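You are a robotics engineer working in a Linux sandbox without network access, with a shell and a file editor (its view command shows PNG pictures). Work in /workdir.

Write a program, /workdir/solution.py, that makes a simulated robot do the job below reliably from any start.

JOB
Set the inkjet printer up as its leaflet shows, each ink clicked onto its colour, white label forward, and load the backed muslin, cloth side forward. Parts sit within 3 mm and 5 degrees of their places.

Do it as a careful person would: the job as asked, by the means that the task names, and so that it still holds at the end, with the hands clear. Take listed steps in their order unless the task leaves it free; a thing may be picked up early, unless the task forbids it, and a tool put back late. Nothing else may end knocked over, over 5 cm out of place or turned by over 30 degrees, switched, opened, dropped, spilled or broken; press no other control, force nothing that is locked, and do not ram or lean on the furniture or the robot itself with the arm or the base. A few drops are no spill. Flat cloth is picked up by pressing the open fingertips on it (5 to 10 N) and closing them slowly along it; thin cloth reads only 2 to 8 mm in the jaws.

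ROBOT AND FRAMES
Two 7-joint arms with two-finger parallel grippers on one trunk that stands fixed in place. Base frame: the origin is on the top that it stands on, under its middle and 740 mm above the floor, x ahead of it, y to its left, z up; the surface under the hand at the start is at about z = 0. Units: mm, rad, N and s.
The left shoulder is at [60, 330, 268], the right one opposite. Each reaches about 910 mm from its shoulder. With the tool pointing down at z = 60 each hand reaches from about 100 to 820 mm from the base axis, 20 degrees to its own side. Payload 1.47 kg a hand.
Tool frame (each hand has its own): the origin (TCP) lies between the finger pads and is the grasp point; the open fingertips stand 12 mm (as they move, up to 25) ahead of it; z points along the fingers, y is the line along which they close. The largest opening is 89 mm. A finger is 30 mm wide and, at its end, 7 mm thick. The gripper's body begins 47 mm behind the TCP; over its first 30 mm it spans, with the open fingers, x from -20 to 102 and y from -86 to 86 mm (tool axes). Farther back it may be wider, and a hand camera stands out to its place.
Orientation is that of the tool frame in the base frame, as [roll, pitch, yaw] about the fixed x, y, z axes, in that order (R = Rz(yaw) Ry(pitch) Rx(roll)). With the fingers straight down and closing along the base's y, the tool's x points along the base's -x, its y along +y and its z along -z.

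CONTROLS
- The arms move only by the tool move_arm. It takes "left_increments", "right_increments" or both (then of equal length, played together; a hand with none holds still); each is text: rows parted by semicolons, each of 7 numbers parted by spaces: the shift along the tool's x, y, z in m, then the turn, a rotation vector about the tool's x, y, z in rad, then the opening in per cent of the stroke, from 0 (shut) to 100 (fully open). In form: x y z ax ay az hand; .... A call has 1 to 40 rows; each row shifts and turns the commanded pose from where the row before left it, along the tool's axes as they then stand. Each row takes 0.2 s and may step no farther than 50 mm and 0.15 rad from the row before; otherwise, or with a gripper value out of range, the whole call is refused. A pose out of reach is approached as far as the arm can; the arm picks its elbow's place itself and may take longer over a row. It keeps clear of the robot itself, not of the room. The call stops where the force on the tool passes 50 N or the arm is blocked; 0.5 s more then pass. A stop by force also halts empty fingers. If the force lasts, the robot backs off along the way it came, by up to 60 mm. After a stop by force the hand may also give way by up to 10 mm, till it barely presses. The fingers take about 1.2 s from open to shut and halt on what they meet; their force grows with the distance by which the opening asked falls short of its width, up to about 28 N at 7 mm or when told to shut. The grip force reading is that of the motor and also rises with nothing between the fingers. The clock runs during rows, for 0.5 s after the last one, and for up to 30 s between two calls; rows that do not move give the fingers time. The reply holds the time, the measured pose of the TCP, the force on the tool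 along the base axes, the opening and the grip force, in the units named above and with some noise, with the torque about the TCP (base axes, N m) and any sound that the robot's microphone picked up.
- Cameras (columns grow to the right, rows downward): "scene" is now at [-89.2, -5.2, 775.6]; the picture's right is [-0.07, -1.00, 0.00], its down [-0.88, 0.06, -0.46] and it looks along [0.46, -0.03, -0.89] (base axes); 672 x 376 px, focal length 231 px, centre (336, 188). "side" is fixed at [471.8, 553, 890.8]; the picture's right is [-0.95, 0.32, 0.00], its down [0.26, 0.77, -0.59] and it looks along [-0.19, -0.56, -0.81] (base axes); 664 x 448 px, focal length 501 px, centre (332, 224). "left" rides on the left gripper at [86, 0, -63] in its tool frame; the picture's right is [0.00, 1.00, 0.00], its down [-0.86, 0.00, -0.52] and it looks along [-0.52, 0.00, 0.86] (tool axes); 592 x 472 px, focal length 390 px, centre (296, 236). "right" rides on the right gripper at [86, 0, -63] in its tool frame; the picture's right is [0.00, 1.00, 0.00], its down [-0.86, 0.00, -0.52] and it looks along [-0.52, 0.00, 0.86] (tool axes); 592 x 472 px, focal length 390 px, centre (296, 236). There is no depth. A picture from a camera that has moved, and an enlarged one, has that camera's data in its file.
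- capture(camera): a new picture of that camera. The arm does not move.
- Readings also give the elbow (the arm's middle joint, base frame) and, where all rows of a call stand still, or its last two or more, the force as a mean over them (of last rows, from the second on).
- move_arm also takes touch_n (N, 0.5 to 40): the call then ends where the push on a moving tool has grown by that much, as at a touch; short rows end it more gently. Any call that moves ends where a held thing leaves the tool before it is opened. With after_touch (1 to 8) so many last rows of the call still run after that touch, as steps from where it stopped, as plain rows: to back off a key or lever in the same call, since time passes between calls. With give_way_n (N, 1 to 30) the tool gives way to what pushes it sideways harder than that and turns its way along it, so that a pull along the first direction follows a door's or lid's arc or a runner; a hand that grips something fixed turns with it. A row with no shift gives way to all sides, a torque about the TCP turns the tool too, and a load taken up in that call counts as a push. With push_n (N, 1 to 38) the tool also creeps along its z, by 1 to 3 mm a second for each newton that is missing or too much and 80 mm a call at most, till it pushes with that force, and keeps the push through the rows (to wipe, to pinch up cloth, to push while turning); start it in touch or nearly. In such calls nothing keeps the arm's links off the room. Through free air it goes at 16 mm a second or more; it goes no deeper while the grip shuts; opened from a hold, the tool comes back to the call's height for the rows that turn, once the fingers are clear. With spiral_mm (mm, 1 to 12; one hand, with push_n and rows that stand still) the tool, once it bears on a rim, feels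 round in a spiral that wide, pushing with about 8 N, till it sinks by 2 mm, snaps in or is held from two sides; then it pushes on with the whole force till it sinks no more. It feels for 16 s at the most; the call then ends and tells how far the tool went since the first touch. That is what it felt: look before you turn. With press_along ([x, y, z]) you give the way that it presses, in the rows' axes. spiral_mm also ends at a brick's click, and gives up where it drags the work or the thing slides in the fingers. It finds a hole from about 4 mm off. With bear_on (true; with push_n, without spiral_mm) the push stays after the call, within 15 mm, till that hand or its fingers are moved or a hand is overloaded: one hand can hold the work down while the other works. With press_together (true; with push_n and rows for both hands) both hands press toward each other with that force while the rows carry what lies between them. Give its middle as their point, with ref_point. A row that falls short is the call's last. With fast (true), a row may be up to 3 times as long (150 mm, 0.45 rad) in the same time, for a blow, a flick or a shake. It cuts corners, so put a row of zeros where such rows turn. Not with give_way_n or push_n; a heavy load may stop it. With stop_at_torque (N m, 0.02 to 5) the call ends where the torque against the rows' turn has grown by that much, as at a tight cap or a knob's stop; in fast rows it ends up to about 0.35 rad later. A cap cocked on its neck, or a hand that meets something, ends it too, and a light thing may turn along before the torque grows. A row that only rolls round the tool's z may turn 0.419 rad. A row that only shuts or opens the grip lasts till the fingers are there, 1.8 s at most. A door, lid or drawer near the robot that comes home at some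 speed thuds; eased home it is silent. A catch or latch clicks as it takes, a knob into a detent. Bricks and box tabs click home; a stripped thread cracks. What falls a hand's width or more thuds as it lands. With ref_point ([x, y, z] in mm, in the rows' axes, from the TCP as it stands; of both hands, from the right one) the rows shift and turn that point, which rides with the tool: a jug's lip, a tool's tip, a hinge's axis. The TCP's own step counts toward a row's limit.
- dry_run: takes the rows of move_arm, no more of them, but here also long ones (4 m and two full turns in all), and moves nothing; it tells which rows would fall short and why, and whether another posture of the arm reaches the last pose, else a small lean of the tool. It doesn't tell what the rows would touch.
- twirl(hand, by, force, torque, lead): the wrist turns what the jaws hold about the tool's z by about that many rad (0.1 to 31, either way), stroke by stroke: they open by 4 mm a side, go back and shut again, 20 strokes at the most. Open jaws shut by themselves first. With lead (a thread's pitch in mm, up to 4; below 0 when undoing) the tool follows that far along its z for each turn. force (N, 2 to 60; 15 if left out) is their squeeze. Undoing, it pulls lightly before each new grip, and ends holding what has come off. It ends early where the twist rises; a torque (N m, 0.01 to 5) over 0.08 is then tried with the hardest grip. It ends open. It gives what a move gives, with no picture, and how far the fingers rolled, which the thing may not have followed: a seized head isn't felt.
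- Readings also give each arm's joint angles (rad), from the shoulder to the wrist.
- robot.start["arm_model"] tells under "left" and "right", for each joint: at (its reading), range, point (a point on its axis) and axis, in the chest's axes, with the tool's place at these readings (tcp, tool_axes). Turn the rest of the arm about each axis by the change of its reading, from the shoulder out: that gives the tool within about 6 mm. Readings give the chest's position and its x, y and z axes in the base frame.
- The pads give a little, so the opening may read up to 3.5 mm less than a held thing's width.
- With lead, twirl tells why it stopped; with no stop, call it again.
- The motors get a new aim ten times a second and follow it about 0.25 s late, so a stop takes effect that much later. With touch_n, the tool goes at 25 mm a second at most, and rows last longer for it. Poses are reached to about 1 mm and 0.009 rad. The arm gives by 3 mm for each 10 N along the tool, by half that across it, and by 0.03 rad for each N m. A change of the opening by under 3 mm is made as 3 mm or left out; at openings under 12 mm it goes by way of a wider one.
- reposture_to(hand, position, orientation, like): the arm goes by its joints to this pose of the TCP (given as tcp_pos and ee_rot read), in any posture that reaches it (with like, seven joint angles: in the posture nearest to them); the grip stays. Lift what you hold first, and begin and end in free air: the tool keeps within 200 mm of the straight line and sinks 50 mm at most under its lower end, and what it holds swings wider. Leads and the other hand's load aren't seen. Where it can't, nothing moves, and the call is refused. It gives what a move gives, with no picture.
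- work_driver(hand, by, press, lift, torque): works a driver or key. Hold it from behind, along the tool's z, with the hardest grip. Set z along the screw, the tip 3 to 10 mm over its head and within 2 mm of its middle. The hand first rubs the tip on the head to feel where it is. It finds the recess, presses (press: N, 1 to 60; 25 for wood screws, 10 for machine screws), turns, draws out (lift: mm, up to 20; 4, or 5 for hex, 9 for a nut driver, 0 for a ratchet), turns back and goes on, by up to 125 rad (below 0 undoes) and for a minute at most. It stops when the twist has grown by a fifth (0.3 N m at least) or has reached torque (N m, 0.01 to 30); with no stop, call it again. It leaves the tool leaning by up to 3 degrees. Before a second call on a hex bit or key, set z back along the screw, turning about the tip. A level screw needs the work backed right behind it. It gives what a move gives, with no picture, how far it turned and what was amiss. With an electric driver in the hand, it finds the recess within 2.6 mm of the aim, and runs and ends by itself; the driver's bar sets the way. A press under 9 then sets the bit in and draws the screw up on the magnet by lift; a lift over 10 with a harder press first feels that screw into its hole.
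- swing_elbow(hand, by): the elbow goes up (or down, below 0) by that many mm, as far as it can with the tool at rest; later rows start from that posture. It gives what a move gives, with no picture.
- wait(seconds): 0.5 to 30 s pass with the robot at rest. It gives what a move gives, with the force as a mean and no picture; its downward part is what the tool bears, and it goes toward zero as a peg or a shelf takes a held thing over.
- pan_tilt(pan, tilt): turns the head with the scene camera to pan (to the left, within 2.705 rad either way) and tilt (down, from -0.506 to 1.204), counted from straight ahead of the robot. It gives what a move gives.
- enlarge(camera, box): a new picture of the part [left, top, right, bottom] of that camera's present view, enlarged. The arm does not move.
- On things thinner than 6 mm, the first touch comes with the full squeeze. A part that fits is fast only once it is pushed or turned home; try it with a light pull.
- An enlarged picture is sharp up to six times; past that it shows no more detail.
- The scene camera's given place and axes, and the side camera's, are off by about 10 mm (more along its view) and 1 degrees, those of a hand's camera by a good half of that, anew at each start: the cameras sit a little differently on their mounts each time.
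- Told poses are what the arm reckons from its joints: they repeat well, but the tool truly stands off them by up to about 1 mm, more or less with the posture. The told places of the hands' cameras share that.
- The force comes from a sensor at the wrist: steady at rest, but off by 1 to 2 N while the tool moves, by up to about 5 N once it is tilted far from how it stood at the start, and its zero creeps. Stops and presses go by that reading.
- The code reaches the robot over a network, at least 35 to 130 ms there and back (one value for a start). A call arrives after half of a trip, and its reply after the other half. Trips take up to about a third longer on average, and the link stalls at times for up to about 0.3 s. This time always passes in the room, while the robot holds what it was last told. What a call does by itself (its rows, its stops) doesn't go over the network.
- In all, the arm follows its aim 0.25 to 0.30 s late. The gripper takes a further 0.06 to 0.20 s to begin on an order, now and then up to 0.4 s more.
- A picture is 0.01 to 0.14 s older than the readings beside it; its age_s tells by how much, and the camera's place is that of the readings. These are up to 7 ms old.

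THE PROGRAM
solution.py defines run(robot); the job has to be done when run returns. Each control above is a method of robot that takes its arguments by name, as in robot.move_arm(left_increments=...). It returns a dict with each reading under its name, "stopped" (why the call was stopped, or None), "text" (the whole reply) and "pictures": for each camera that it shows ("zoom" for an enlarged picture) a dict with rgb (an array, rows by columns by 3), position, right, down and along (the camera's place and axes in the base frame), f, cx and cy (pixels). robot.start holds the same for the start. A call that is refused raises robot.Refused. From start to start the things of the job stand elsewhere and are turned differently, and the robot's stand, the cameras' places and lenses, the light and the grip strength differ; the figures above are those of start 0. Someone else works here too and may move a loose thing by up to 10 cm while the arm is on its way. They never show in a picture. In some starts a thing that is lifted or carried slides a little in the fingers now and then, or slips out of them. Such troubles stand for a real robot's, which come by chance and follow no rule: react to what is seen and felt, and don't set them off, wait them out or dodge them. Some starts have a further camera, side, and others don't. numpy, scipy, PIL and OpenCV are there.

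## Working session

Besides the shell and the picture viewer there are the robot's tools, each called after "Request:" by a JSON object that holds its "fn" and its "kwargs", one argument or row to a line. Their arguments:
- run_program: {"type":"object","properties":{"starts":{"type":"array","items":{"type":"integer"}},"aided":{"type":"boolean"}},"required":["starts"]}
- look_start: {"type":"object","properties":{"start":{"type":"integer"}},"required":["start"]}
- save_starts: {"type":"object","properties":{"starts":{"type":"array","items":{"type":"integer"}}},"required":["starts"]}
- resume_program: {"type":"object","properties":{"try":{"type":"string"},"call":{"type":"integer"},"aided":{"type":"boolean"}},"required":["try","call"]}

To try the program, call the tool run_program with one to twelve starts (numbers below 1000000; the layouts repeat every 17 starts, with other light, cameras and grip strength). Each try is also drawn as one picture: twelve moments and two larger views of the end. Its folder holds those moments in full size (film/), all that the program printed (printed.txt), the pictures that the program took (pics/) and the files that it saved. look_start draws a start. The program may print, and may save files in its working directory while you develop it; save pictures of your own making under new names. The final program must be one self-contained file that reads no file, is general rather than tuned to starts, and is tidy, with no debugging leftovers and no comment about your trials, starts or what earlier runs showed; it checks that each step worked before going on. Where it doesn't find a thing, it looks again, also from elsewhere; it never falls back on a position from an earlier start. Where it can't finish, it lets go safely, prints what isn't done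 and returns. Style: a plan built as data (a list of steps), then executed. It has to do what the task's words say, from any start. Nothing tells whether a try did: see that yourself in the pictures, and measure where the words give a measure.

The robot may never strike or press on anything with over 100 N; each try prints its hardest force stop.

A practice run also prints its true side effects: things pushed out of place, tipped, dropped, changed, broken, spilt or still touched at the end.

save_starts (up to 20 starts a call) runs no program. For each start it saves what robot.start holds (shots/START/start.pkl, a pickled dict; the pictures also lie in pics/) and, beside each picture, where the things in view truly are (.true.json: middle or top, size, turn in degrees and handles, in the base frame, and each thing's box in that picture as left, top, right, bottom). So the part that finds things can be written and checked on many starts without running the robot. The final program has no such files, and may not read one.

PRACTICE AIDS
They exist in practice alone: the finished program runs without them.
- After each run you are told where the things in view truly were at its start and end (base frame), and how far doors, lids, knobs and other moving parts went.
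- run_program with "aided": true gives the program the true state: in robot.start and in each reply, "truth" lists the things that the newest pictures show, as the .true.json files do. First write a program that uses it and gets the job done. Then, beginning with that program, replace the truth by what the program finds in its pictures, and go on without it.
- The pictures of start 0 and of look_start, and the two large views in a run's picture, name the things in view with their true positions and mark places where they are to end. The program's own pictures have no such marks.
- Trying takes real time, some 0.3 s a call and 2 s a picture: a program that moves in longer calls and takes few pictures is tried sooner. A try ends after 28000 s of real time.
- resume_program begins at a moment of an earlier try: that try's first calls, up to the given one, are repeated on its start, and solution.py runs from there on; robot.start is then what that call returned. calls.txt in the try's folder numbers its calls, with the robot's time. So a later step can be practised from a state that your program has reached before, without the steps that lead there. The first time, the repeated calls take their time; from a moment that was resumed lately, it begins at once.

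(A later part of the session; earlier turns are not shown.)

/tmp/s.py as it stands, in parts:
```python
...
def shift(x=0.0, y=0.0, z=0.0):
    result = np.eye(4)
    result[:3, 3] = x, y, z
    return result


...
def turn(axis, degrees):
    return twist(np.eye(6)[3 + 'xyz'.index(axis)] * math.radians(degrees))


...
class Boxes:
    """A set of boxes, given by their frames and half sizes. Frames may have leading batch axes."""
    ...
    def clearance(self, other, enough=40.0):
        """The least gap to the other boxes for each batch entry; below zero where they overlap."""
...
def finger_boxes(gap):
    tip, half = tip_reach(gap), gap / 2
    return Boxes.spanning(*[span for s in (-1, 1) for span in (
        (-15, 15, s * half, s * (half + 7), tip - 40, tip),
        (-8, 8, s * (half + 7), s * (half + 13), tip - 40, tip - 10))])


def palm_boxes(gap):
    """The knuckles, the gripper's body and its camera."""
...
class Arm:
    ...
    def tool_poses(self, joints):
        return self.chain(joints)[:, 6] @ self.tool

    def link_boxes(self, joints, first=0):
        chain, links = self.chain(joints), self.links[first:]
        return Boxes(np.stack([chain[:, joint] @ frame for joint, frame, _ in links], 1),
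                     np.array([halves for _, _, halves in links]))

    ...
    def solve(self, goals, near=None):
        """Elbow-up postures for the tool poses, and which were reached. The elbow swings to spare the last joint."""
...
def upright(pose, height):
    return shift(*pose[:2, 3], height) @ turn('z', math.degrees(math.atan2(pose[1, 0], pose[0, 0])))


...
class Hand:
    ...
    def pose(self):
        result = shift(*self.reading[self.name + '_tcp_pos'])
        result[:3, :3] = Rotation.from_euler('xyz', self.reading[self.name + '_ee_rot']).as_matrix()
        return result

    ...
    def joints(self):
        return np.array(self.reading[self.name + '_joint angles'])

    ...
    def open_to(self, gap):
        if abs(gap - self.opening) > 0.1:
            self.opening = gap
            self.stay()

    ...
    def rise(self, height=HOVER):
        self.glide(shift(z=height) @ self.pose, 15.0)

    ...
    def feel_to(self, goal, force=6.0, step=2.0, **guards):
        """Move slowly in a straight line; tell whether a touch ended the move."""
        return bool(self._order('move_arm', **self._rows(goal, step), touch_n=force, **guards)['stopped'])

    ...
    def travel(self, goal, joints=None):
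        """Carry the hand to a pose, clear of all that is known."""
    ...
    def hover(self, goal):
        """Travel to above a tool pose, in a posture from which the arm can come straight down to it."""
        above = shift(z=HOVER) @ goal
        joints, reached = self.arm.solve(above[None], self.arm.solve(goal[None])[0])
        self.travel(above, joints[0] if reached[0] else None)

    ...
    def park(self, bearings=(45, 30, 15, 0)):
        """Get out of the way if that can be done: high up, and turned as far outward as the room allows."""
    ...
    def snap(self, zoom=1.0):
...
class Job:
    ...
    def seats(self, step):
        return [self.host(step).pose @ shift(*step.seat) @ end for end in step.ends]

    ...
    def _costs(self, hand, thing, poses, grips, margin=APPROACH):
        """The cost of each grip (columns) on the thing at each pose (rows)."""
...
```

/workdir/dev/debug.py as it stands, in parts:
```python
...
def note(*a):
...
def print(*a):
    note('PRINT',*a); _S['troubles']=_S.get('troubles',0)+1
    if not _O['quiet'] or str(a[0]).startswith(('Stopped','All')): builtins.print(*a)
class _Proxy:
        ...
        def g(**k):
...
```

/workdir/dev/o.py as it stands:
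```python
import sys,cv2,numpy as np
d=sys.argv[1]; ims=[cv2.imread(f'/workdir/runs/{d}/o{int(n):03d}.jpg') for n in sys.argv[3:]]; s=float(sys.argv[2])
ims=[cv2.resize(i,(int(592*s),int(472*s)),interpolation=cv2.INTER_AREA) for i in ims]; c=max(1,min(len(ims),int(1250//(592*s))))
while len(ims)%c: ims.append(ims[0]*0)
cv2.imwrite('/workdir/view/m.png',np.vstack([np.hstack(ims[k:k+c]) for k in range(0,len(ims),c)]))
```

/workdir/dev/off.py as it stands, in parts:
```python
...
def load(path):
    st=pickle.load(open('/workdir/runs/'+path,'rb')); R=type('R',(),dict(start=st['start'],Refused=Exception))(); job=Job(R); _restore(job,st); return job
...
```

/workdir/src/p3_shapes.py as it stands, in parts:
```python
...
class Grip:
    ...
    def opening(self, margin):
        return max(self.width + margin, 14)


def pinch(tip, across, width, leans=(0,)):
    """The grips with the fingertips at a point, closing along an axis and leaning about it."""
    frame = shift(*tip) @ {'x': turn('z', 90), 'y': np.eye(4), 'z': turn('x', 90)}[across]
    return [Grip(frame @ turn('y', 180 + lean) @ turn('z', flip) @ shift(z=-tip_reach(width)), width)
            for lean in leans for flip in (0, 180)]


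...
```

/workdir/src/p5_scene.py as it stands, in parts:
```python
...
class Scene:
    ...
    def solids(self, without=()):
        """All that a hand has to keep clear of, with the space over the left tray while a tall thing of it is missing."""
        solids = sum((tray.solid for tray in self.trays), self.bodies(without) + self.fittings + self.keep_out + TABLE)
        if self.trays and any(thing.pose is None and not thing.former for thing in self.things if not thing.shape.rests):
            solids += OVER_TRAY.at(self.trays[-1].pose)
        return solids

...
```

Request:
{"fn": "run_program", "kwargs": {
  "starts": [28,31],
  "aided": true
}}

```text
start 28: the program ran to its end; ended at 2465 s after 1669 calls; force stops 0; side effects: none; picture: runs/031_start28/film.png
truly, at the start (base frame, mm): inkjet printer middle [225.0, 28.0, 48.0], turned -93.0 degrees; feed roller middle [390.0, -280.0, 22.0], turned -90.0 degrees; waste ink pad middle [255.0, -432.0, 22.0], turned 173.0 degrees; print head middle [320.0, -240.0, 17.0], turned -90.0 degrees; printer cover middle [227.0, 320.0, 16.0], turned -90.0 degrees; sheet support middle [390.0, 320.0, 59.0], turned -90.0 degrees; backed muslin sheet middle [342.0, 320.0, 80.0], turned -90.0 degrees; black ink cartridge middle [216.0, -203.0, 13.0], turned -51.0 degrees; grey ink cartridge middle [239.0, -346.0, 13.0], turned 121.0 degrees; blue ink cartridge middle [238.0, -257.0, 13.0], turned 84.0 degrees; pink ink cartridge middle [108.0, -456.0, 7.0], turned 111.0 degrees; yellow ink cartridge middle [195.0, -461.0, 7.0], turned 96.0 degrees; red ink cartridge middle [194.0, -333.0, 13.0], turned 10.0 degrees; green t-shirt middle [276.0, -562.0, 32.0], its own corners (two of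 the hem, then the upper outer ends) [[280.0, -641.0, 1.0], [272.0, -569.0, 1.0], [374.0, -513.0, 1.0], [199.0, -617.0, 1.0]], the middle of its top edge [298.0, -478.0, 5.0], 20% lying open
truly, at the end (base frame, mm): inkjet printer middle [225.0, 28.0, 48.0], turned -93.0 degrees; feed roller middle [247.0, 26.0, 66.0], turned -93.0 degrees; waste ink pad middle [185.0, -42.0, 56.0], turned 87.0 degrees; print head middle [191.0, 65.0, 48.0], turned -93.0 degrees; printer cover middle [258.0, 317.0, 16.0], turned -90.0 degrees; sheet support middle [390.0, 320.0, 59.0], turned -90.0 degrees; backed muslin sheet middle [342.0, 320.0, 80.0], turned -90.0 degrees; black ink cartridge middle [194.0, 110.0, 62.0], turned -93.0 degrees; grey ink cartridge middle [193.0, 92.0, 62.0], turned -93.0 degrees; blue ink cartridge middle [192.0, 74.0, 62.0], turned -93.0 degrees; pink ink cartridge middle [191.0, 56.0, 62.0], turned -93.0 degrees; yellow ink cartridge middle [190.0, 38.0, 62.0], turned -93.0 degrees; red ink cartridge middle [189.0, 20.0, 62.0], turned -93.0 degrees; green t-shirt middle [276.0, -562.0, 32.0], its own corners (two of the hem, then the upper outer ends) [[280.0, -641.0, 1.0], [272.0, -569.0, 1.0], [374.0, -513.0, 1.0], [199.0, -617.0, 1.0]], the middle of its top edge [298.0, -478.0, 5.0], 20% lying open; printer cover board middle [285.0, 320.0, 17.0], turned -90.0 degrees
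Stopped: the cover could not be put in its seat

start 31: the program ran to its end; ended at 1827 s after 1212 calls; force stops 1, the hardest at 50 N; side effects: none; picture: runs/031_start31/film.png
truly, at the start (base frame, mm): inkjet printer middle [269.0, -14.0, 48.0], turned 159.0 degrees; feed roller middle [443.0, -324.0, 22.0], turned -91.0 degrees; waste ink pad middle [372.0, -393.0, 28.0], turned -91.0 degrees; print head middle [374.0, -283.0, 17.0], turned -91.0 degrees; printer cover middle [277.0, 270.0, 16.0], turned -90.0 degrees; sheet support middle [440.0, 270.0, 59.0], turned -90.0 degrees; backed muslin sheet middle [392.0, 270.0, 80.0], turned -90.0 degrees; black ink cartridge middle [308.0, -251.0, 26.0], turned -91.0 degrees; grey ink cartridge middle [155.0, -411.0, 7.0], turned -176.0 degrees; blue ink cartridge middle [307.0, -289.0, 13.0], turned 79.0 degrees; pink ink cartridge middle [234.0, -345.0, 13.0], turned 63.0 degrees; yellow ink cartridge middle [242.0, -267.0, 13.0], turned 98.0 degrees; red ink cartridge middle [263.0, -521.0, 7.0], turned 107.0 degrees; green t-shirt middle [326.0, -612.0, 32.0], its own corners (two of the hem, then the upper outer ends) [[331.0, -691.0, 1.0], [322.0, -619.0, 1.0], [424.0, -562.0, 1.0], [249.0, -667.0, 1.0]], the middle of its top edge [348.0, -528.0, 5.0], 20% lying open; printer leaflet middle [620.0, -349.0, 133.0], turned -90.0 degrees; ink tank board middle [338.0, -322.0, 15.0], turned -91.0 degrees
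truly, at the end (base frame, mm): inkjet printer middle [269.0, -14.0, 48.0], turned 159.0 degrees; feed roller middle [261.0, -35.0, 66.0], turned 158.0 degrees; waste ink pad middle [215.0, 45.0, 56.0], turned -21.0 degrees; print head middle [315.0, 7.0, 48.0], turned 159.0 degrees; printer cover middle [275.0, 1.0, 100.0], turned 159.0 degrees; sheet support middle [239.0, -93.0, 121.0], turned -21.0 degrees; backed muslin sheet middle [245.0, -76.0, 124.0], turned 159.0 degrees; black ink cartridge middle [356.0, -9.0, 62.0], turned 159.0 degrees; blue ink cartridge middle [323.0, 4.0, 62.0], turned 159.0 degrees; yellow ink cartridge middle [289.0, 17.0, 62.0], turned 158.0 degrees; red ink cartridge middle [273.0, 24.0, 62.0], turned 159.0 degrees; green t-shirt middle [326.0, -612.0, 32.0], its own corners (two of the hem, then the upper outer ends) [[331.0, -691.0, 1.0], [322.0, -619.0, 1.0], [424.0, -562.0, 1.0], [249.0, -667.0, 1.0]], the middle of its top edge [348.0, -528.0, 5.0], 20% lying open; ink tank board middle [338.0, -322.0, 15.0], turned -91.0 degrees
All steps are done.
```

```bash
cd /workdir; grep -n "PRINT\|EVENT\|followed\|BARRED" runs/031_start28/log.txt | cut -c1-150 | head -20; echo; grep " cover \| stand" runs/031_start28/log.txt | cut -c1-140 | head -30
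```

```text
170:515 758s EVENT move_arm None snap
203:616 919s EVENT move_arm stopped in row 33 (left hand): the force on the tool changed by as much as was asked; the commanded pose now lies on the r
242:749 1112s EVENT move_arm stopped in row 33 (left hand): the force on the tool changed by as much as was asked; the commanded pose now lies on the 
273:846 1258s EVENT move_arm stopped in row 32 (left hand): the force on the tool changed by as much as was asked; the commanded pose now lies on the 
334:1060 1563s EVENT move_arm stopped in row 29 (left hand): the force on the tool changed by as much as was asked; the commanded pose now lies on the
373:1186 1752s EVENT move_arm stopped in row 33 (left hand): the force on the tool changed by as much as was asked; the commanded pose now lies on the
386:1214 1796s PRINT cover: the fingers met something on their way to the cover
405:1255 1851s PRINT cover: the right hand fell short: None
415:1287 1899s PRINT cover: the fingers missed the cover
428:1326 1954s PRINT cover: the right arm cannot come down to the cover
441:1367 2016s PRINT cover: the fingers missed the cover
456:1406 2082s PRINT cover: the fingers missed the cover
467:1429 2117s plan plan_seating right 1.74 (221.1,314.6,38.9|90/168) (209.9,34.1,124.2|87/168) BARRED
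470:1442 2131s PRINT cover: the right arm cannot come down to the cover
483:1483 2192s PRINT cover: the fingers missed the cover
494:1507 2226s plan plan_seating right 14.15 (214.1,311.8,40.2|-90/168) (209.9,34.1,124.2|87/168) BARRED
495:1509 2226s plan plan_seating right 16.72 (214.2,317.0,38.3|90/178) (209.6,28.9,122.2|87/180) BARRED
496:1511 2226s plan plan_seating right 29.94 (214.1,311.8,40.2|90/168) (209.4,23.8,124.2|87/168) BARRED
497:1513 2226s plan plan_seating right 31.46 (214.2,317.0,38.3|-90/178) (209.6,28.9,122.2|87/180) BARRED
498:1513 2226s PRINT cover: no grip fits the cover where it lies

63 94s stand (287.3,-280.2,0.0|90/0) 0.70 0.82
63 94s stand (285.9,320.6,0.0|90/0) 0.81 0.81
63 94s stand (321.0,-277.4,0.0|88/0) 0.42 0.71
63 94s stand (272.4,-261.7,0.0|180/0) 0.41 0.70
63 94s stand (209.9,-280.2,0.0|90/0) 0.46 0.60
198 314s view cover (228.5,320.7,15.5|-90/0) 0.88 o33 ~printe[ 1.54 0.73 -0.5 ]
201 318s view cover (228.3,319.0,14.5|-90/1) 0.92 o34 ~printe[ 1.31 -1.01 -1.49]
201 318s inspected cover (228.3,319.0,14.5|-90/1) 0.92 ~printe[ 1.31 -1.01 -1.49]
1196 1769s advance cover None 290.66 -85.99 3.07
1207 1785s hover cover (228.2,319.4,14.6|-90/1) 0.72 o149 right [-0.01 0.01 -1. ] ~printe[ 1.16 -0.58 -1.44]
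1227 1814s stand (226.8,28.0,0.0|-93/0) 0.85 0.92
1227 1814s stand (228.4,59.0,0.0|-93/0) 0.62 0.79
1227 1814s stand (226.8,28.0,0.0|-93/0) 0.85 0.78
1227 1814s stand (225.5,5.1,0.0|-93/0) 0.58 0.77
1227 1814s stand (229.6,66.3,0.0|-84/0) 0.27 0.70
1230 1822s view cover (228.8,326.6,23.5|-90/0) 0.74 o150 ~printe[-29.2 9.63 7.55]
1233 1826s view cover (221.0,317.6,15.5|-90/0) 0.62 o151 ~printe[-37.04 0.63 -0.5 ]
1233 1826s inspected cover (221.0,317.6,15.5|-90/0) 0.62 ~printe[-37.04 0.63 -0.5 ]
1245 1838s advance cover None 288.92 -85.00 3.12
1268 1869s stand (226.8,28.0,0.0|-93/0) 0.86 0.92
1268 1869s stand (228.5,59.0,0.0|-93/0) 0.62 0.78
1268 1869s stand (226.8,28.0,0.0|-93/0) 0.86 0.78
1268 1869s stand (225.8,8.8,0.0|-93/0) 0.58 0.78
1268 1869s stand (226.4,65.9,0.0|-83/0) 0.26 0.69
1268 1869s advance cover None 288.92 -85.00 3.12
1277 1885s hover cover (220.0,317.6,15.5|-90/0) 0.43 o156 right [-0. 0.21 -0.98] ~printe[-37.97 0.63 -0.5 ]
1305 1924s stand (226.7,28.0,0.0|-93/0) 0.85 0.92
1305 1924s stand (228.4,59.0,0.0|-93/0) 0.63 0.78
1305 1924s stand (226.7,28.0,0.0|-93/0) 0.85 0.78
1305 1924s stand (225.7,8.4,0.0|-93/0) 0.59 0.77
```

```bash
cd /workdir && grep "PRINT\|EVENT\|followed\|BARRED\|drag" runs/031_start31/log.txt | cut -c1-150 | head -20; grep "muslin\|lean" runs/031_start31/log.txt | cut -c1-150 | tail -8
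```

```text
250 387s PRINT waste pad: the waste pad is no longer where it was
421 633s EVENT move_arm None snap
542 812s EVENT move_arm None snap
656 974s EVENT move_arm stopped in row 29 (right hand): the force on the tool passed its limit at 50 N (the readings are from after the stop); the com
765 1153s EVENT move_arm None snap
881 1321s EVENT move_arm None snap
1042 1574s EVENT move_arm None snap
1211 1827s PRINT All steps are done.
1179 1777s hold muslin sheet (247.3,-76.8,196.0|158/0) 0.53 o147 o148 [-1.2 0.2 0.7|-0.0 -0.1 -0.0] ~backed[ 0.29 -0.78 1.02]
1194 1800s lean [0.2 2.5 0.8|-0.6 -0.1 -0.0] [0.2, 0.2, 0.0] stopped in row 7 (left hand): the force on the tool changed by as much as was asked; the 
1197 1804s STATE muslin sheet
1203 1813s view muslin sheet (245.5,-76.6,124.8|159/1) 0.82 o149 ~backed[ 0.49 -0.56 0.82]
1206 1818s view muslin sheet (245.2,-76.6,124.6|159/1) 0.91 o150 ~backed[ 0.19 -0.57 0.6 ]
1209 1822s view muslin sheet (245.0,-76.2,125.1|158/1) 0.90 o151 ~backed[ 0.01 -0.22 1.14]
1209 1822s inspected muslin sheet (245.0,-76.2,125.1|158/1) 0.90 ~backed[ 0.01 -0.22 1.14]
1209 1822s advance muslin sheet None 1.86 1.14 1.10
```

```bash
cd /workdir && awk '$1>=1204 && $1<=1215' runs/031_start28/moves.txt | cut -c1-190; echo; awk '$1>=1246 && $1<=1256' runs/031_start28/moves.txt | cut -c1-190; echo; awk '$1>=236 && $1<=310' runs/031_start31/log.txt | grep -v " stand " | cut -c1-130 | head -14; python3 dev/o.py runs/031_start28 0.6 149 150 151
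```

```text
1204 repo r [228.5 318.9 205.9] -> [227.0, 318.1, 205.2] [-3.136, 0.0, 1.569] F[-0.6, -0.4, -0.1] gap22.0 q[ 1.3 0.78 0.03 0.99 -0.02 1.38 -0.24]
1206 move r 3r [ 0.3 1. 100.4] [ 0. -0. -0.] g25 -> [228.7, 319.9, 106.4] [-3.133, -0.005, 1.569] F[-0.5, -0.7, 0.0] gap22.0 q[ 1.29 0.83 0.04 1.18 -0.02 1.13 -0.24]
1208 move r 1r [-0.6 -0.4 0.4] [-0. 0. 0.] g25 -> [227.9, 319.0, 105.1] [-3.133, -0.005, 1.569] F[-1.0, -0.6, 0.3] gap22.0 q[ 1.29 0.83 0.04 1.19 -0.03 1.13 -0.24]
1209 move r 1r [ 0.3 0.4 -0.9] [-0. 0. 0.] g25 -> [229.0, 320.1, 106.3] [-3.133, -0.005, 1.569] F[-0.8, -0.9, 0.4] gap22.0 q[ 1.28 0.83 0.04 1.18 -0.03 1.13 -0.24]
1210 move r 1r [-0.8 -0.7 0.3] [-0. 0. 0.] g25 -> [228.0, 318.8, 106.1] [-3.133, -0.005, 1.569] F[-0.6, -0.8, 0.6] gap22.0 q[ 1.29 0.82 0.04 1.19 -0.03 1.13 -0.24]
1211 move r 1r [0.5 0.3 0.1] [-0. 0. 0.] g25 -> [228.1, 318.7, 105.8] [-3.133, -0.005, 1.569] F[-0.8, -0.9, 0.6] gap22.0 q[ 1.29 0.82 0.04 1.19 -0.03 1.13 -0.24]
1213 move r 24r [ 0.2 0.8 69.8] [-0. 0. 0.] g25 [('touch_n', 6.0)] -> [228.9, 319.8, 42.9] [-3.133, -0.005, 1.569] F[-0.7, -0.8, 1.0] gap22.0 q[ 1.06 0.96 0.41 1.21 -0.37 1.04 -0.07] stopped
1214 move r 5r [ 0.3 -0.6 -70. ] [0. 0. 0.] g25 -> [227.1, 319.0, 112.9] [-3.133, -0.009, 1.569] F[-1.1, -0.8, -0.2] gap22.0 q[ 1.05 0.86 0.43 1.18 -0.34 1.17 -0.09]
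1215 move r 2r [ 0.6 0.1 -39.6] [-0. -0. 0.] g25 -> [227.4, 319.3, 152.7] [-3.133, -0.009, 1.569] F[-0.4, -0.8, 0.2] gap22.0 q[ 1.06 0.83 0.44 1.11 -0.32 1.26 -0.1 ]

1246 repo l [222.5 492.8 400. ] -> [221.9, 493.2, 399.8] [-3.141, -0.002, 0.782] F[-0.1, 0.2, 0.8] gap88.4 q[-0.76 -0.79 -0.02 2.19 -0.01 1.74 0.01]
1250 repo r [ 514.3 -196.9 340.6] -> [515.5, -195.5, 340.1] [-3.122, -0.099, 0.407] F[-1.3, -0.7, 0.0] gap22.0 q[ 0.26 -0.09 0.01 1.85 0.04 1.29 -0.14]
1251 repo r [221. 312.4 148.9] -> [221.5, 312.9, 148.0] [3.141, -0.206, 1.569] F[-0.4, -0.4, 0.1] gap22.0 q[ 1.29 0.58 0.03 1.52 0.05 0.83 -0.29]
1253 move r 2r [-8.5 -1.2 39.1] [ 0. -0. -0.] g25 -> [220.4, 311.7, 129.9] [3.142, -0.21, 1.576] F[-0.5, -0.8, 0.6] gap22.0 q[ 1.28 0.6 0.04 1.55 0.05 0.78 -0.3 ]
1254 move r 1r [-3.7 0.6 20.7] [-0. -0. 0.] g25 -> [220.1, 312.2, 128.8] [3.142, -0.21, 1.576] F[-0.7, -0.8, 0.4] gap22.0 q[ 1.28 0.6 0.04 1.55 0.05 0.78 -0.3 ]
1255 move r 1r [-3.9 0.9 19.5] [-0. -0. 0.] g25 -> [220.2, 312.3, 128.9] [3.142, -0.21, 1.576] F[-0.7, -0.9, 0.5] gap22.0 q[ 1.28 0.6 0.04 1.55 0.05 0.78 -0.3 ]
1256 move r 2r [ 8.7 -0.4 -39.6] [0. 0. 0.] g25 -> [220.1, 312.9, 168.9] [3.142, -0.21, 1.576] F[-0.7, -1.1, 0.5] gap22.0 q[ 1.28 0.56 0.04 1.5 0.04 0.88 -0.29]

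237 372s STATE feed roller
241 376s view feed roller (261.6,-34.9,65.6|158/0) 0.73 o42 ~feed r[ 0.63 0.12 -0.4 ]
244 380s view feed roller (261.7,-34.9,65.8|158/0) 0.76 o43 ~feed r[ 0.72 0.08 -0.21]
244 380s marks [ 1.01 -0.83]
244 380s inspected feed roller (261.7,-34.9,65.8|158/0) 0.76 ~feed r[ 0.72 0.08 -0.21]
244 380s advance feed roller None 0.11 -0.21 0.26
244 380s STATE waste pad
244 380s advance waste pad None 465.34 -28.00 70.04
246 380s plan plan_seating right 0.00 (372.4,-393.0,55.1|-91/180) (215.6,45.1,83.4|-21/180) 
250 387s hover waste pad (373.0,-391.3,28.0|89/0) 0.08 o44 right [ 0. 0. -1.] ~ink ta[ 34.99 -69.32 13.01]
250 387s PRINT waste pad: the waste pad is no longer where it was
262 402s STATE waste pad
265 410s view waste pad (372.5,-390.3,28.0|88/0) 0.08 o45 ~ink ta[ 34.51 -68.27 13. ]
268 414s view waste pad (371.0,-389.9,28.0|88/0) 0.06 o46 ~ink ta[ 33.05 -67.91 13. ][ WARN:0@0.009] global loadsave.cpp:275 findDecoder imread_('/workdir/runs/runs/031_start28/o149.jpg'): can't open/read file: check file path/integrity
[ WARN:0@0.009] global loadsave.cpp:275 findDecoder imread_('/workdir/runs/runs/031_start28/o150.jpg'): can't open/read file: check file path/integrity
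[ WARN:0@0.009] global loadsave.cpp:275 findDecoder imread_('/workdir/runs/runs/031_start28/o151.jpg'): can't open/read file: check file path/integrity
Traceback (most recent call last):
  File "/workdir/dev/o.py", line 3, in <module>
    ims=[cv2.resize(i,(int(592*s),int(472*s)),interpolation=cv2.INTER_AREA) for i in ims]; c=max(1,min(len(ims),int(1250//(592*s))))
         ~~~~~~~~~~^^^^^^^^^^^^^^^^^^^^^^^^^^^^^^^^^^^^^^^^^^^^^^^^^^^^^^^^
cv2.error: OpenCV(4.12.0) /io/opencv/modules/imgproc/src/resize.cpp:4208: error: (-215:Assertion failed) !ssize.empty() in function 'resize'
```

View /workdir/view/m.png

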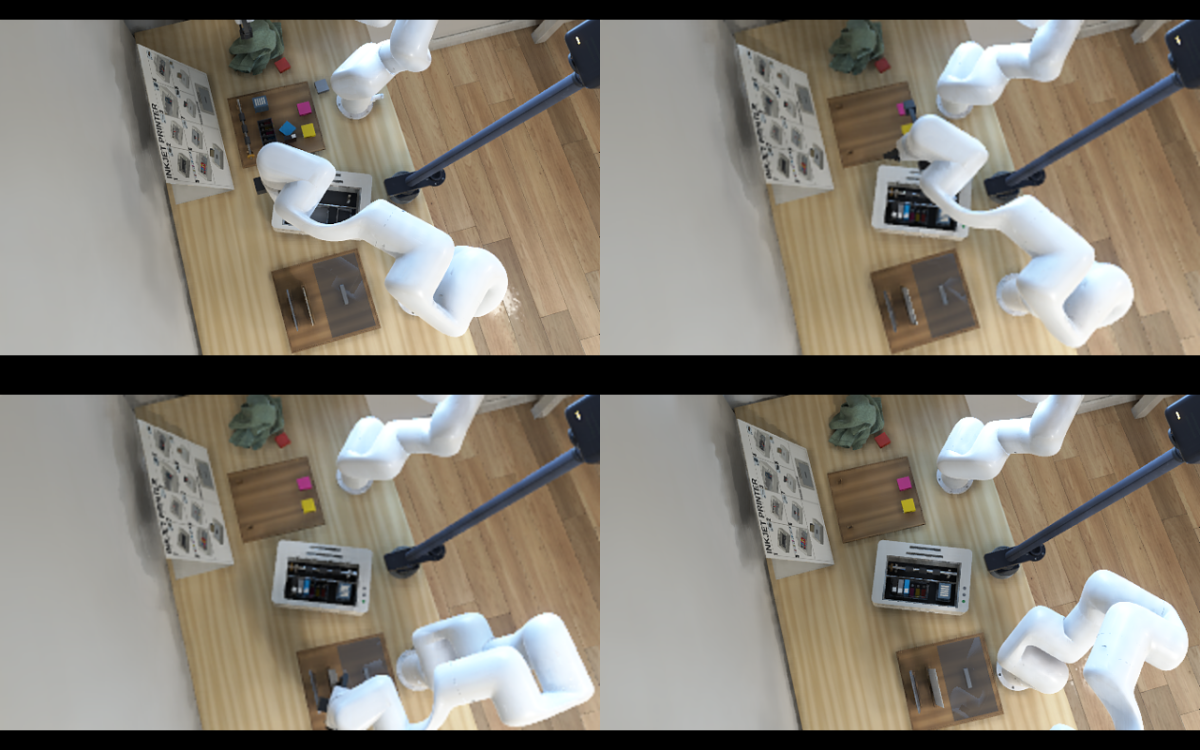

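```bash
cd /workdir && awk '$1==1213' runs/031_start28/moves.txt | cut -c170-300; grep " plan plan_seating" runs/031_start28/log.txt | awk '$1>1190' | cut -c1-130 | head -5; python3 dev/o.py 031_start28 0.7 149 150 151
```

```text
7 1.04 -0.07] stopped in row 24 (right hand): the force on the tool change
1201 1775s plan plan_seating right 0.00 (228.5,318.9,35.9|90/179) (209.6,28.9,122.2|87/180) 
1249 1843s plan plan_seating right 1.40 (221.0,312.4,38.9|90/168) (209.4,23.8,124.2|87/168) 
1272 1878s plan plan_seating right 2.22 (221.0,312.4,38.9|-90/168) (209.9,34.1,124.2|87/168) 
1315 1939s plan plan_seating right 2.74 (220.7,317.6,36.9|-90/180) (209.6,28.9,122.2|87/180) 
1351 1992s plan plan_seating right 7.35 (215.6,316.9,36.9|90/180) (209.6,28.9,122.2|87/180) 
```

View /workdir/view/m.png

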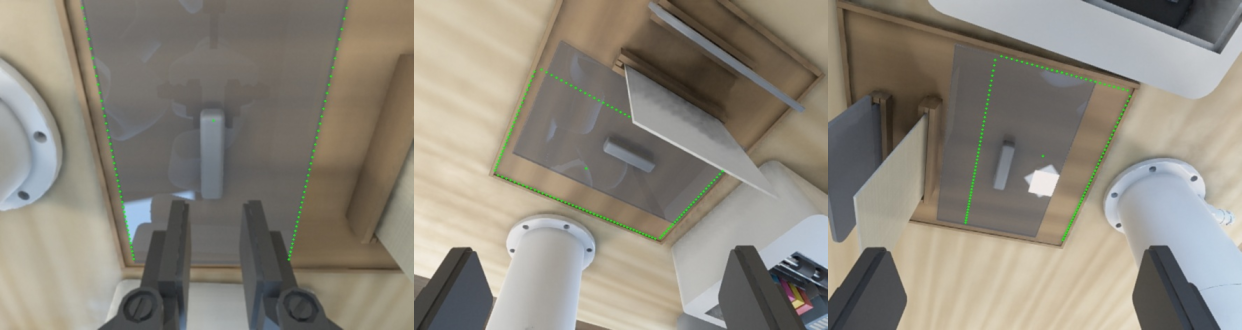

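```bash
cd /workdir && cat > /tmp/t.py <<'E'
exec(open('/workdir/dev/off.py').read())
job=load('031_start28/state1196.pkl') if os.path.exists('/workdir/runs/031_start28/state1196.pkl') else load(sorted(glob.glob('/workdir/runs/031_start28/state11*'))[-1].split('runs/')[1]); R,L=job.hands['right'],job.hands['left']
lj=np.array([[-0.76,-0.79,-0.02,2.19,-0.01,1.74,0.01]]); lb=L.arm.link_boxes(lj); lb=Boxes(lb.frames[0],lb.halves)
for q in ([1.3,0.78,0.03,0.99,-0.02,1.38,-0.24],[1.29,0.82,0.04,1.19,-0.03,1.13,-0.24],[1.06,0.96,0.41,1.21,-0.37,1.04,-0.07],[1.28,0.6,0.04,1.55,0.05,0.78,-0.3],[1.29,0.58,0.03,1.52,0.05,0.83,-0.29]):
    q=np.array([q]); T=R.arm.tool_poses(q); g=(finger_boxes(22)+palm_boxes(22)).at(T); k=R.arm.link_boxes(q); one=lambda i:Boxes(k.frames[:,i:i+1],k.halves[i:i+1])
    print(T[0,:3,3],'grip/shoulder',g.clearance(L.arm.shoulder,200),'links/shoulder',[round(one(i).clearance(L.arm.shoulder,200)[0]) for i in range(3)],'links/links',[round(one(i).clearance(lb,200)[0]) for i in range(3)],'links/trunk',[round(one(i).clearance(TRUNK,200)[0]) for i in range(3)],'printer',[round(one(i).clearance(job.scene.printer.solid,200)[0]) for i in range(3)])
t=job.scene.things[9]; G=COVER.seating_grips
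for h in (R,L): print(h.name,job._costs(h,t,[t.pose],G),job._costs(h,t,job.seats(PLAN[9]),G,RELEASE))
E
python3 /tmp/t.py; grep -h "fell short\|cannot come" runs/02[4-9]*/log.txt | wc -l
```

```text
[227.99 317.18 200.17] grip/shoulder [26.14] links/shoulder [200, 15, 32] links/links [200, 49, 35] links/trunk [117, 121, 200] printer [200, 200, 200]
[228.84 318.07 107.49] grip/shoulder [27.03] links/shoulder [200, 15, 33] links/links [200, 34, 28] links/trunk [120, 123, 200] printer [200, 200, 166]
[225.61 321.44  40.97] grip/shoulder [32.35] links/shoulder [200, 11, 41] links/links [200, 34, 35] links/trunk [170, 152, 200] printer [200, 129, 132]
[220.5  314.71 132.69] grip/shoulder [18.58] links/shoulder [200, 20, 30] links/links [200, 61, 31] links/trunk [122, 124, 194] printer [200, 193, 161]
[220.11 316.25 153.28] grip/shoulder [18.02] links/shoulder [200, 24, 29] links/links [200, 62, 30] links/trunk [120, 123, 193] printer [200, 200, 178]
right [[0.   1.33  inf  inf 0.11 0.78  inf  inf 0.67  inf]] [[0.   0.68 0.09 1.37 0.12 0.12 0.22 1.75 0.79 0.79]
 [0.68 0.   0.12 0.12 1.37 0.09 0.79 0.79 1.75 0.22]]
left [[inf inf inf inf inf inf inf inf inf inf]] [[0.   0.   0.2  0.19 0.36 0.11 0.92 0.92 0.91 0.24]
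 [0.   0.   0.11 0.36 0.19 0.2  0.24 0.91 0.92 0.92]]
38
```

```bash
cd /workdir && ls runs/031_start28/state11* ; cat > /tmp/t.py <<'E'
exec(open('/workdir/dev/off.py').read())
job=load(sorted(glob.glob('/workdir/runs/031_start28/state11*'))[-1].split('runs/')[1]); R,L=job.hands['right'],job.hands['left']
t=job.scene.things[9]; t.pose=upright(t.pose,15.5); ob=job.scene.solids([t])+R.arm.column
print(L.arm.low,L.arm.high)
for name,G in (('y',pinch((0,0,-3.5),'y',14)),('x',pinch((0,0,-3),'x',56,(-25,-15,-8,0,8,15,25)))):
  for g in G:
    T=t.pose@g.pose; poses=np.array([shift(z=z) for z in (0,16,30,50,70)])@T; gr=finger_boxes(g.opening(8))+palm_boxes(g.opening(8))
    low,r=L.arm.solve(poses[:1]); high,f=L.arm.solve(poses[-1:],low); J=np.r_[low,high]
    print(name,'z',T[:3,2].round(2),'x',T[:3,0].round(1),r,f,'room %.0f col %.0f links %.0f wrist %.0f'%(gr.at(poses).clearance(ob).min(),gr.at(poses).clearance(L.arm.column).min(),L.arm.link_boxes(J).clearance(ob).min(),L.arm.link_boxes(J,2).clearance(L.arm.column).min()),low[0].round(2))
E
python3 /tmp/t.py
```

```text
runs/031_start28/state1135.pkl
runs/031_start28/state1189.pkl
runs/031_start28/state1196.pkl
[-3.01 -1.98 -3.01 -0.01 -3.01 -1.62 -3.01] [3.01 2.02 3.01 3.12 3.01 3.07 3.01]
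y z [-0. -0. -1.] x [ 0.  1. -0.] [False] [False] room 6 col 40 links 40 wrist 32 [ 0.07 -1.02 -0.    3.12 -0.    0.83  1.64]
y z [-0. -0. -1.] x [-0. -1.  0.] [False] [False] room 6 col 40 links 40 wrist 32 [ 0.07 -1.02 -0.    3.12 -0.    0.83 -1.5 ]
x z [ 0.42 -0.   -0.91] x [-0.9  0.  -0.4] [False] [False] room 2 col -47 links 40 wrist -22 [ 0.13 -1.98 -0.28  3.12 -0.35  1.92 -2.95]
x z [ 0.42 -0.   -0.91] x [ 0.9 -0.   0.4] [False] [False] room 2 col -10 links 40 wrist -22 [ 0.12 -1.98 -0.28  3.12 -0.34  1.92  0.19]
x z [ 0.26 -0.   -0.97] x [-1.   0.  -0.3] [False] [False] room 4 col -34 links 40 wrist 12 [-0.89 -0.23 -0.97  3.12 -1.81  0.04 -2.96]
x z [ 0.26 -0.   -0.97] x [ 1.  -0.   0.3] [False] [False] room 4 col 10 links 40 wrist 1 [ 0.09 -1.98  0.04  3.12  0.01  1.75  0.08]
x z [ 0.14 -0.   -0.99] x [-1.   0.  -0.1] [False] [False] room 6 col -22 links 40 wrist 19 [-0.35 -1.72 -1.95  3.12 -1.69  1.78 -2.96]
x z [ 0.14 -0.   -0.99] x [ 1.  -0.   0.1] [False] [False] room 6 col 26 links 40 wrist 13 [ 0.07 -1.98 -0.02  3.12 -0.03  1.66  0.08]
x z [ 0. -0. -1.] x [-1.  0. -0.] [False] [False] room 8 col -7 links 40 wrist 29 [ 0.12 -1.   -0.22  3.12 -0.25  0.81 -2.96]
x z [ 0. -0. -1.] x [ 1. -0.  0.] [False] [False] room 3 col 40 links 40 wrist 33 [ 0.07 -1.01 -0.    3.12 -0.    0.81  0.07]
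x z [-0.14  0.   -0.99] x [-1.   0.   0.1] [False] [ True] room 6 col 6 links 40 wrist 21 [ 0.21 -0.57 -0.24  3.12 -0.2   0.68 -2.96]
x z [-0.14  0.   -0.99] x [ 1.  -0.  -0.1] [False] [ True] room -12 col 40 links 40 wrist 26 [ 0.06 -0.56  0.    3.12  0.01  0.68  0.05]
x z [-0.26  0.   -0.97] x [-1.   0.   0.3] [ True] [ True] room 4 col 18 links 17 wrist 40 [ 0.32 -0.41 -0.34  3.05 -0.19  0.75 -2.96]
x z [-0.26  0.   -0.97] x [ 1.  -0.  -0.3] [ True] [ True] room -24 col 40 links 21 wrist 40 [ 0.05 -0.39 -0.    3.05  0.02  0.74  0.04]
x z [-0.42  0.   -0.91] x [-0.9  0.   0.4] [ True] [ True] room 0 col 38 links -9 wrist 40 [ 0.69 -0.23 -0.7   2.89 -0.17  0.88 -2.96]
x z [-0.42  0.   -0.91] x [ 0.9 -0.  -0.4] [ True] [ True] room -38 col 40 links -4 wrist 40 [ 0.04 -0.18 -0.    2.89  0.02  0.87  0.02]
```

```bash
cd /workdir && echo /workdir/runs/031_start28/state1196.pkl > dev/resume.txt && cat > dev/hook.py <<'E'
R,L=job.hands['right'],job.hands['left']; t=job.scene.things[9]; t.pose=upright(t.pose,15.5)
g=min(COVER.seating_grips[:2],key=lambda g:job._costs(R,t,[t.pose],[g])[0,0]); goal=t.pose@g.pose
R.open_to(22)
for b,r,z in ((45,230,400),(45,400,400),(100,330,400),(0,330,450)):
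    P=shift(*L.arm.foot)@turn('z',b)@shift(r,0,z)@turn('z',180)@DOWN
    try:
        L.travel(P); note('left',b,r,L.joints.round(2))
        R.hover(goal); note('hover',R.joints.round(2))
        for dz in (55,40,30,20,10,0):
            s=R.feel_to(shift(z=dz)@goal,step=3.0); note(dz,s,R.pose[:3,3]-goal[:3,3],R.joints.round(2))
        R.rise(); R.snap(); note('cover',_S['truth']['printer cover']['centre']); R.park()
    except Trouble as e: note('T',e); R.park()
raise KeyboardInterrupt
E
```

```text
(no output)
```

Request:
{"fn": "resume_program", "kwargs": {
  "try": "031_start28",
  "call": 1196,
  "aided": true
}}

```text
start 28: the program ran to its end; ended at 1879 s after 69 calls; force stops 0; side effects: none; picture: runs/032_start28/film.png
truly, at the start (base frame, mm): inkjet printer middle [225.0, 28.0, 48.0], turned -93.0 degrees; feed roller middle [390.0, -280.0, 22.0], turned -90.0 degrees; waste ink pad middle [255.0, -432.0, 22.0], turned 173.0 degrees; print head middle [320.0, -240.0, 17.0], turned -90.0 degrees; printer cover middle [227.0, 320.0, 16.0], turned -90.0 degrees; sheet support middle [390.0, 320.0, 59.0], turned -90.0 degrees; backed muslin sheet middle [342.0, 320.0, 80.0], turned -90.0 degrees; black ink cartridge middle [216.0, -203.0, 13.0], turned -51.0 degrees; grey ink cartridge middle [239.0, -346.0, 13.0], turned 121.0 degrees; blue ink cartridge middle [238.0, -257.0, 13.0], turned 84.0 degrees; pink ink cartridge middle [108.0, -456.0, 7.0], turned 111.0 degrees; yellow ink cartridge middle [195.0, -461.0, 7.0], turned 96.0 degrees; red ink cartridge middle [194.0, -333.0, 13.0], turned 10.0 degrees; green t-shirt middle [276.0, -562.0, 32.0], its own corners (two of the hem, then the upper outer ends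) [[280.0, -641.0, 1.0], [272.0, -569.0, 1.0], [374.0, -513.0, 1.0], [199.0, -617.0, 1.0]], the middle of its top edge [298.0, -478.0, 5.0], 20% lying open
truly, at the end (base frame, mm): inkjet printer middle [225.0, 28.0, 48.0], turned -93.0 degrees; feed roller middle [247.0, 26.0, 66.0], turned -93.0 degrees; waste ink pad middle [185.0, -42.0, 56.0], turned 87.0 degrees; print head middle [191.0, 65.0, 48.0], turned -93.0 degrees; printer cover middle [227.0, 320.0, 16.0], turned -90.0 degrees; sheet support middle [390.0, 320.0, 59.0], turned -90.0 degrees; backed muslin sheet middle [342.0, 320.0, 80.0], turned -90.0 degrees; black ink cartridge middle [193.0, 110.0, 62.0], turned -93.0 degrees; grey ink cartridge middle [192.0, 92.0, 62.0], turned -93.0 degrees; blue ink cartridge middle [191.0, 74.0, 62.0], turned -93.0 degrees; pink ink cartridge middle [190.0, 57.0, 62.0], turned -93.0 degrees; yellow ink cartridge middle [43.0, -451.0, 7.0], turned 97.0 degrees; red ink cartridge middle [188.0, 21.0, 62.0], turned -93.0 degrees; green t-shirt middle [276.0, -562.0, 32.0], its own corners (two of the hem, then the upper outer ends) [[280.0, -641.0, 1.0], [272.0, -569.0, 1.0], [374.0, -513.0, 1.0], [199.0, -617.0, 1.0]], the middle of its top edge [298.0, -478.0, 5.0], 20% lying open
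dev limit
```

```bash
cd /workdir && cut -d' ' -f3- runs/032_start28/log.txt | cut -c1-150 | head -50
```

```text
left 45 230 [-0.76 -0.79 -0.01 2.19 -0.01 1.74 0.02]
hover [ 1.29 0.84 0.04 1.16 -0.03 1.15 -0.24]
55 False [-0.91 0.91 54.47] [ 1.29 0.85 0.04 1.18 -0.04 1.11 -0.23]
40 False [ 0.29 -0.69 40.47] [ 1.29 0.85 0.04 1.22 -0.04 1.06 -0.24]
30 False [-0.01 0.41 30.27] [ 1.14 0.9 0.29 1.2 -0.26 1.08 -0.13]
20 False [-0.41 0.11 19.37] [ 1.1 0.92 0.35 1.22 -0.31 1.05 -0.1 ]
10 False [ 0.69 0.41 10.17] [ 1.06 0.95 0.41 1.2 -0.38 1.06 -0.07]
0 False [-0.41 0.11 -0.23] [ 1.03 0.98 0.47 1.2 -0.44 1.06 -0.04]
cover [227.0, 320.0, 16.0]
left 45 400 [-0.74 -0.24 -0.04 1.8 -0.01 1.58 0.01]
hover [ 1.17 0.85 0.24 1.16 -0.19 1.15 -0.16]
55 False [ 0.09 -0.09 54.77] [ 1.11 0.87 0.34 1.19 -0.28 1.12 -0.12]
40 False [-0.41 -0.39 40.07] [ 1.05 0.91 0.43 1.2 -0.37 1.11 -0.07]
30 False [ 0.09 0.01 30.17] [ 1.05 0.92 0.42 1.2 -0.38 1.09 -0.07]
20 False [ 0.69 0.31 20.67] [ 1.04 0.94 0.45 1.2 -0.41 1.09 -0.05]
10 False [ 0.39 -0.79 9.67] [ 1.04 0.95 0.44 1.22 -0.42 1.06 -0.05]
0 False [-0.51 0.61 -0.33] [ 1.04 0.98 0.44 1.21 -0.42 1.05 -0.05]
cover [227.0, 320.0, 16.0]
left 100 330 [-1.74 -0.46 -0.01 1.99 -0. 1.62 -0. ]
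REFUSED reposture_to it found no way there; nothing moved
refused swing [0.28, 0.02, -0.01, 1.68, -0.0, 1.44, -0.12] [1.32, 0.83, -0.0, 1.18, 0.0, 1.13, -0.25] [ 526.12 -200.65 345.29] [228.31 318.99 106.93]
T the right arm refused a move: it found no way there; nothing moved
left 0 330 [ 0. -0.41 -0. 1.8 0. 1.76 0. ]
hover [ 1.3 0.83 0.02 1.18 -0.02 1.14 -0.25]
55 False [ 0.09 1.51 55.87] [ 1.3 0.85 0.02 1.18 -0.02 1.12 -0.25]
40 False [ 0.09 -0.39 39.17] [ 1.3 0.86 0.02 1.22 -0.02 1.06 -0.24]
30 False [ 0.19 0.11 31.27] [ 1.3 0.88 0.02 1.21 -0.02 1.06 -0.24]
20 False [-0.41 0.01 19.17] [ 1.3 0.89 0.03 1.21 -0.03 1.04 -0.24]
10 False [ 0.09 0.31 10.77] [ 1.3 0.9 0.03 1.23 -0.02 1.01 -0.24]
0 False [-0.31 -0.49 -0.33] [ 1.3 0.92 0.03 1.22 -0.03 1. -0.23]
cover [227.0, 320.0, 16.0]
DEV LIMIT
END cpu 0.86
```

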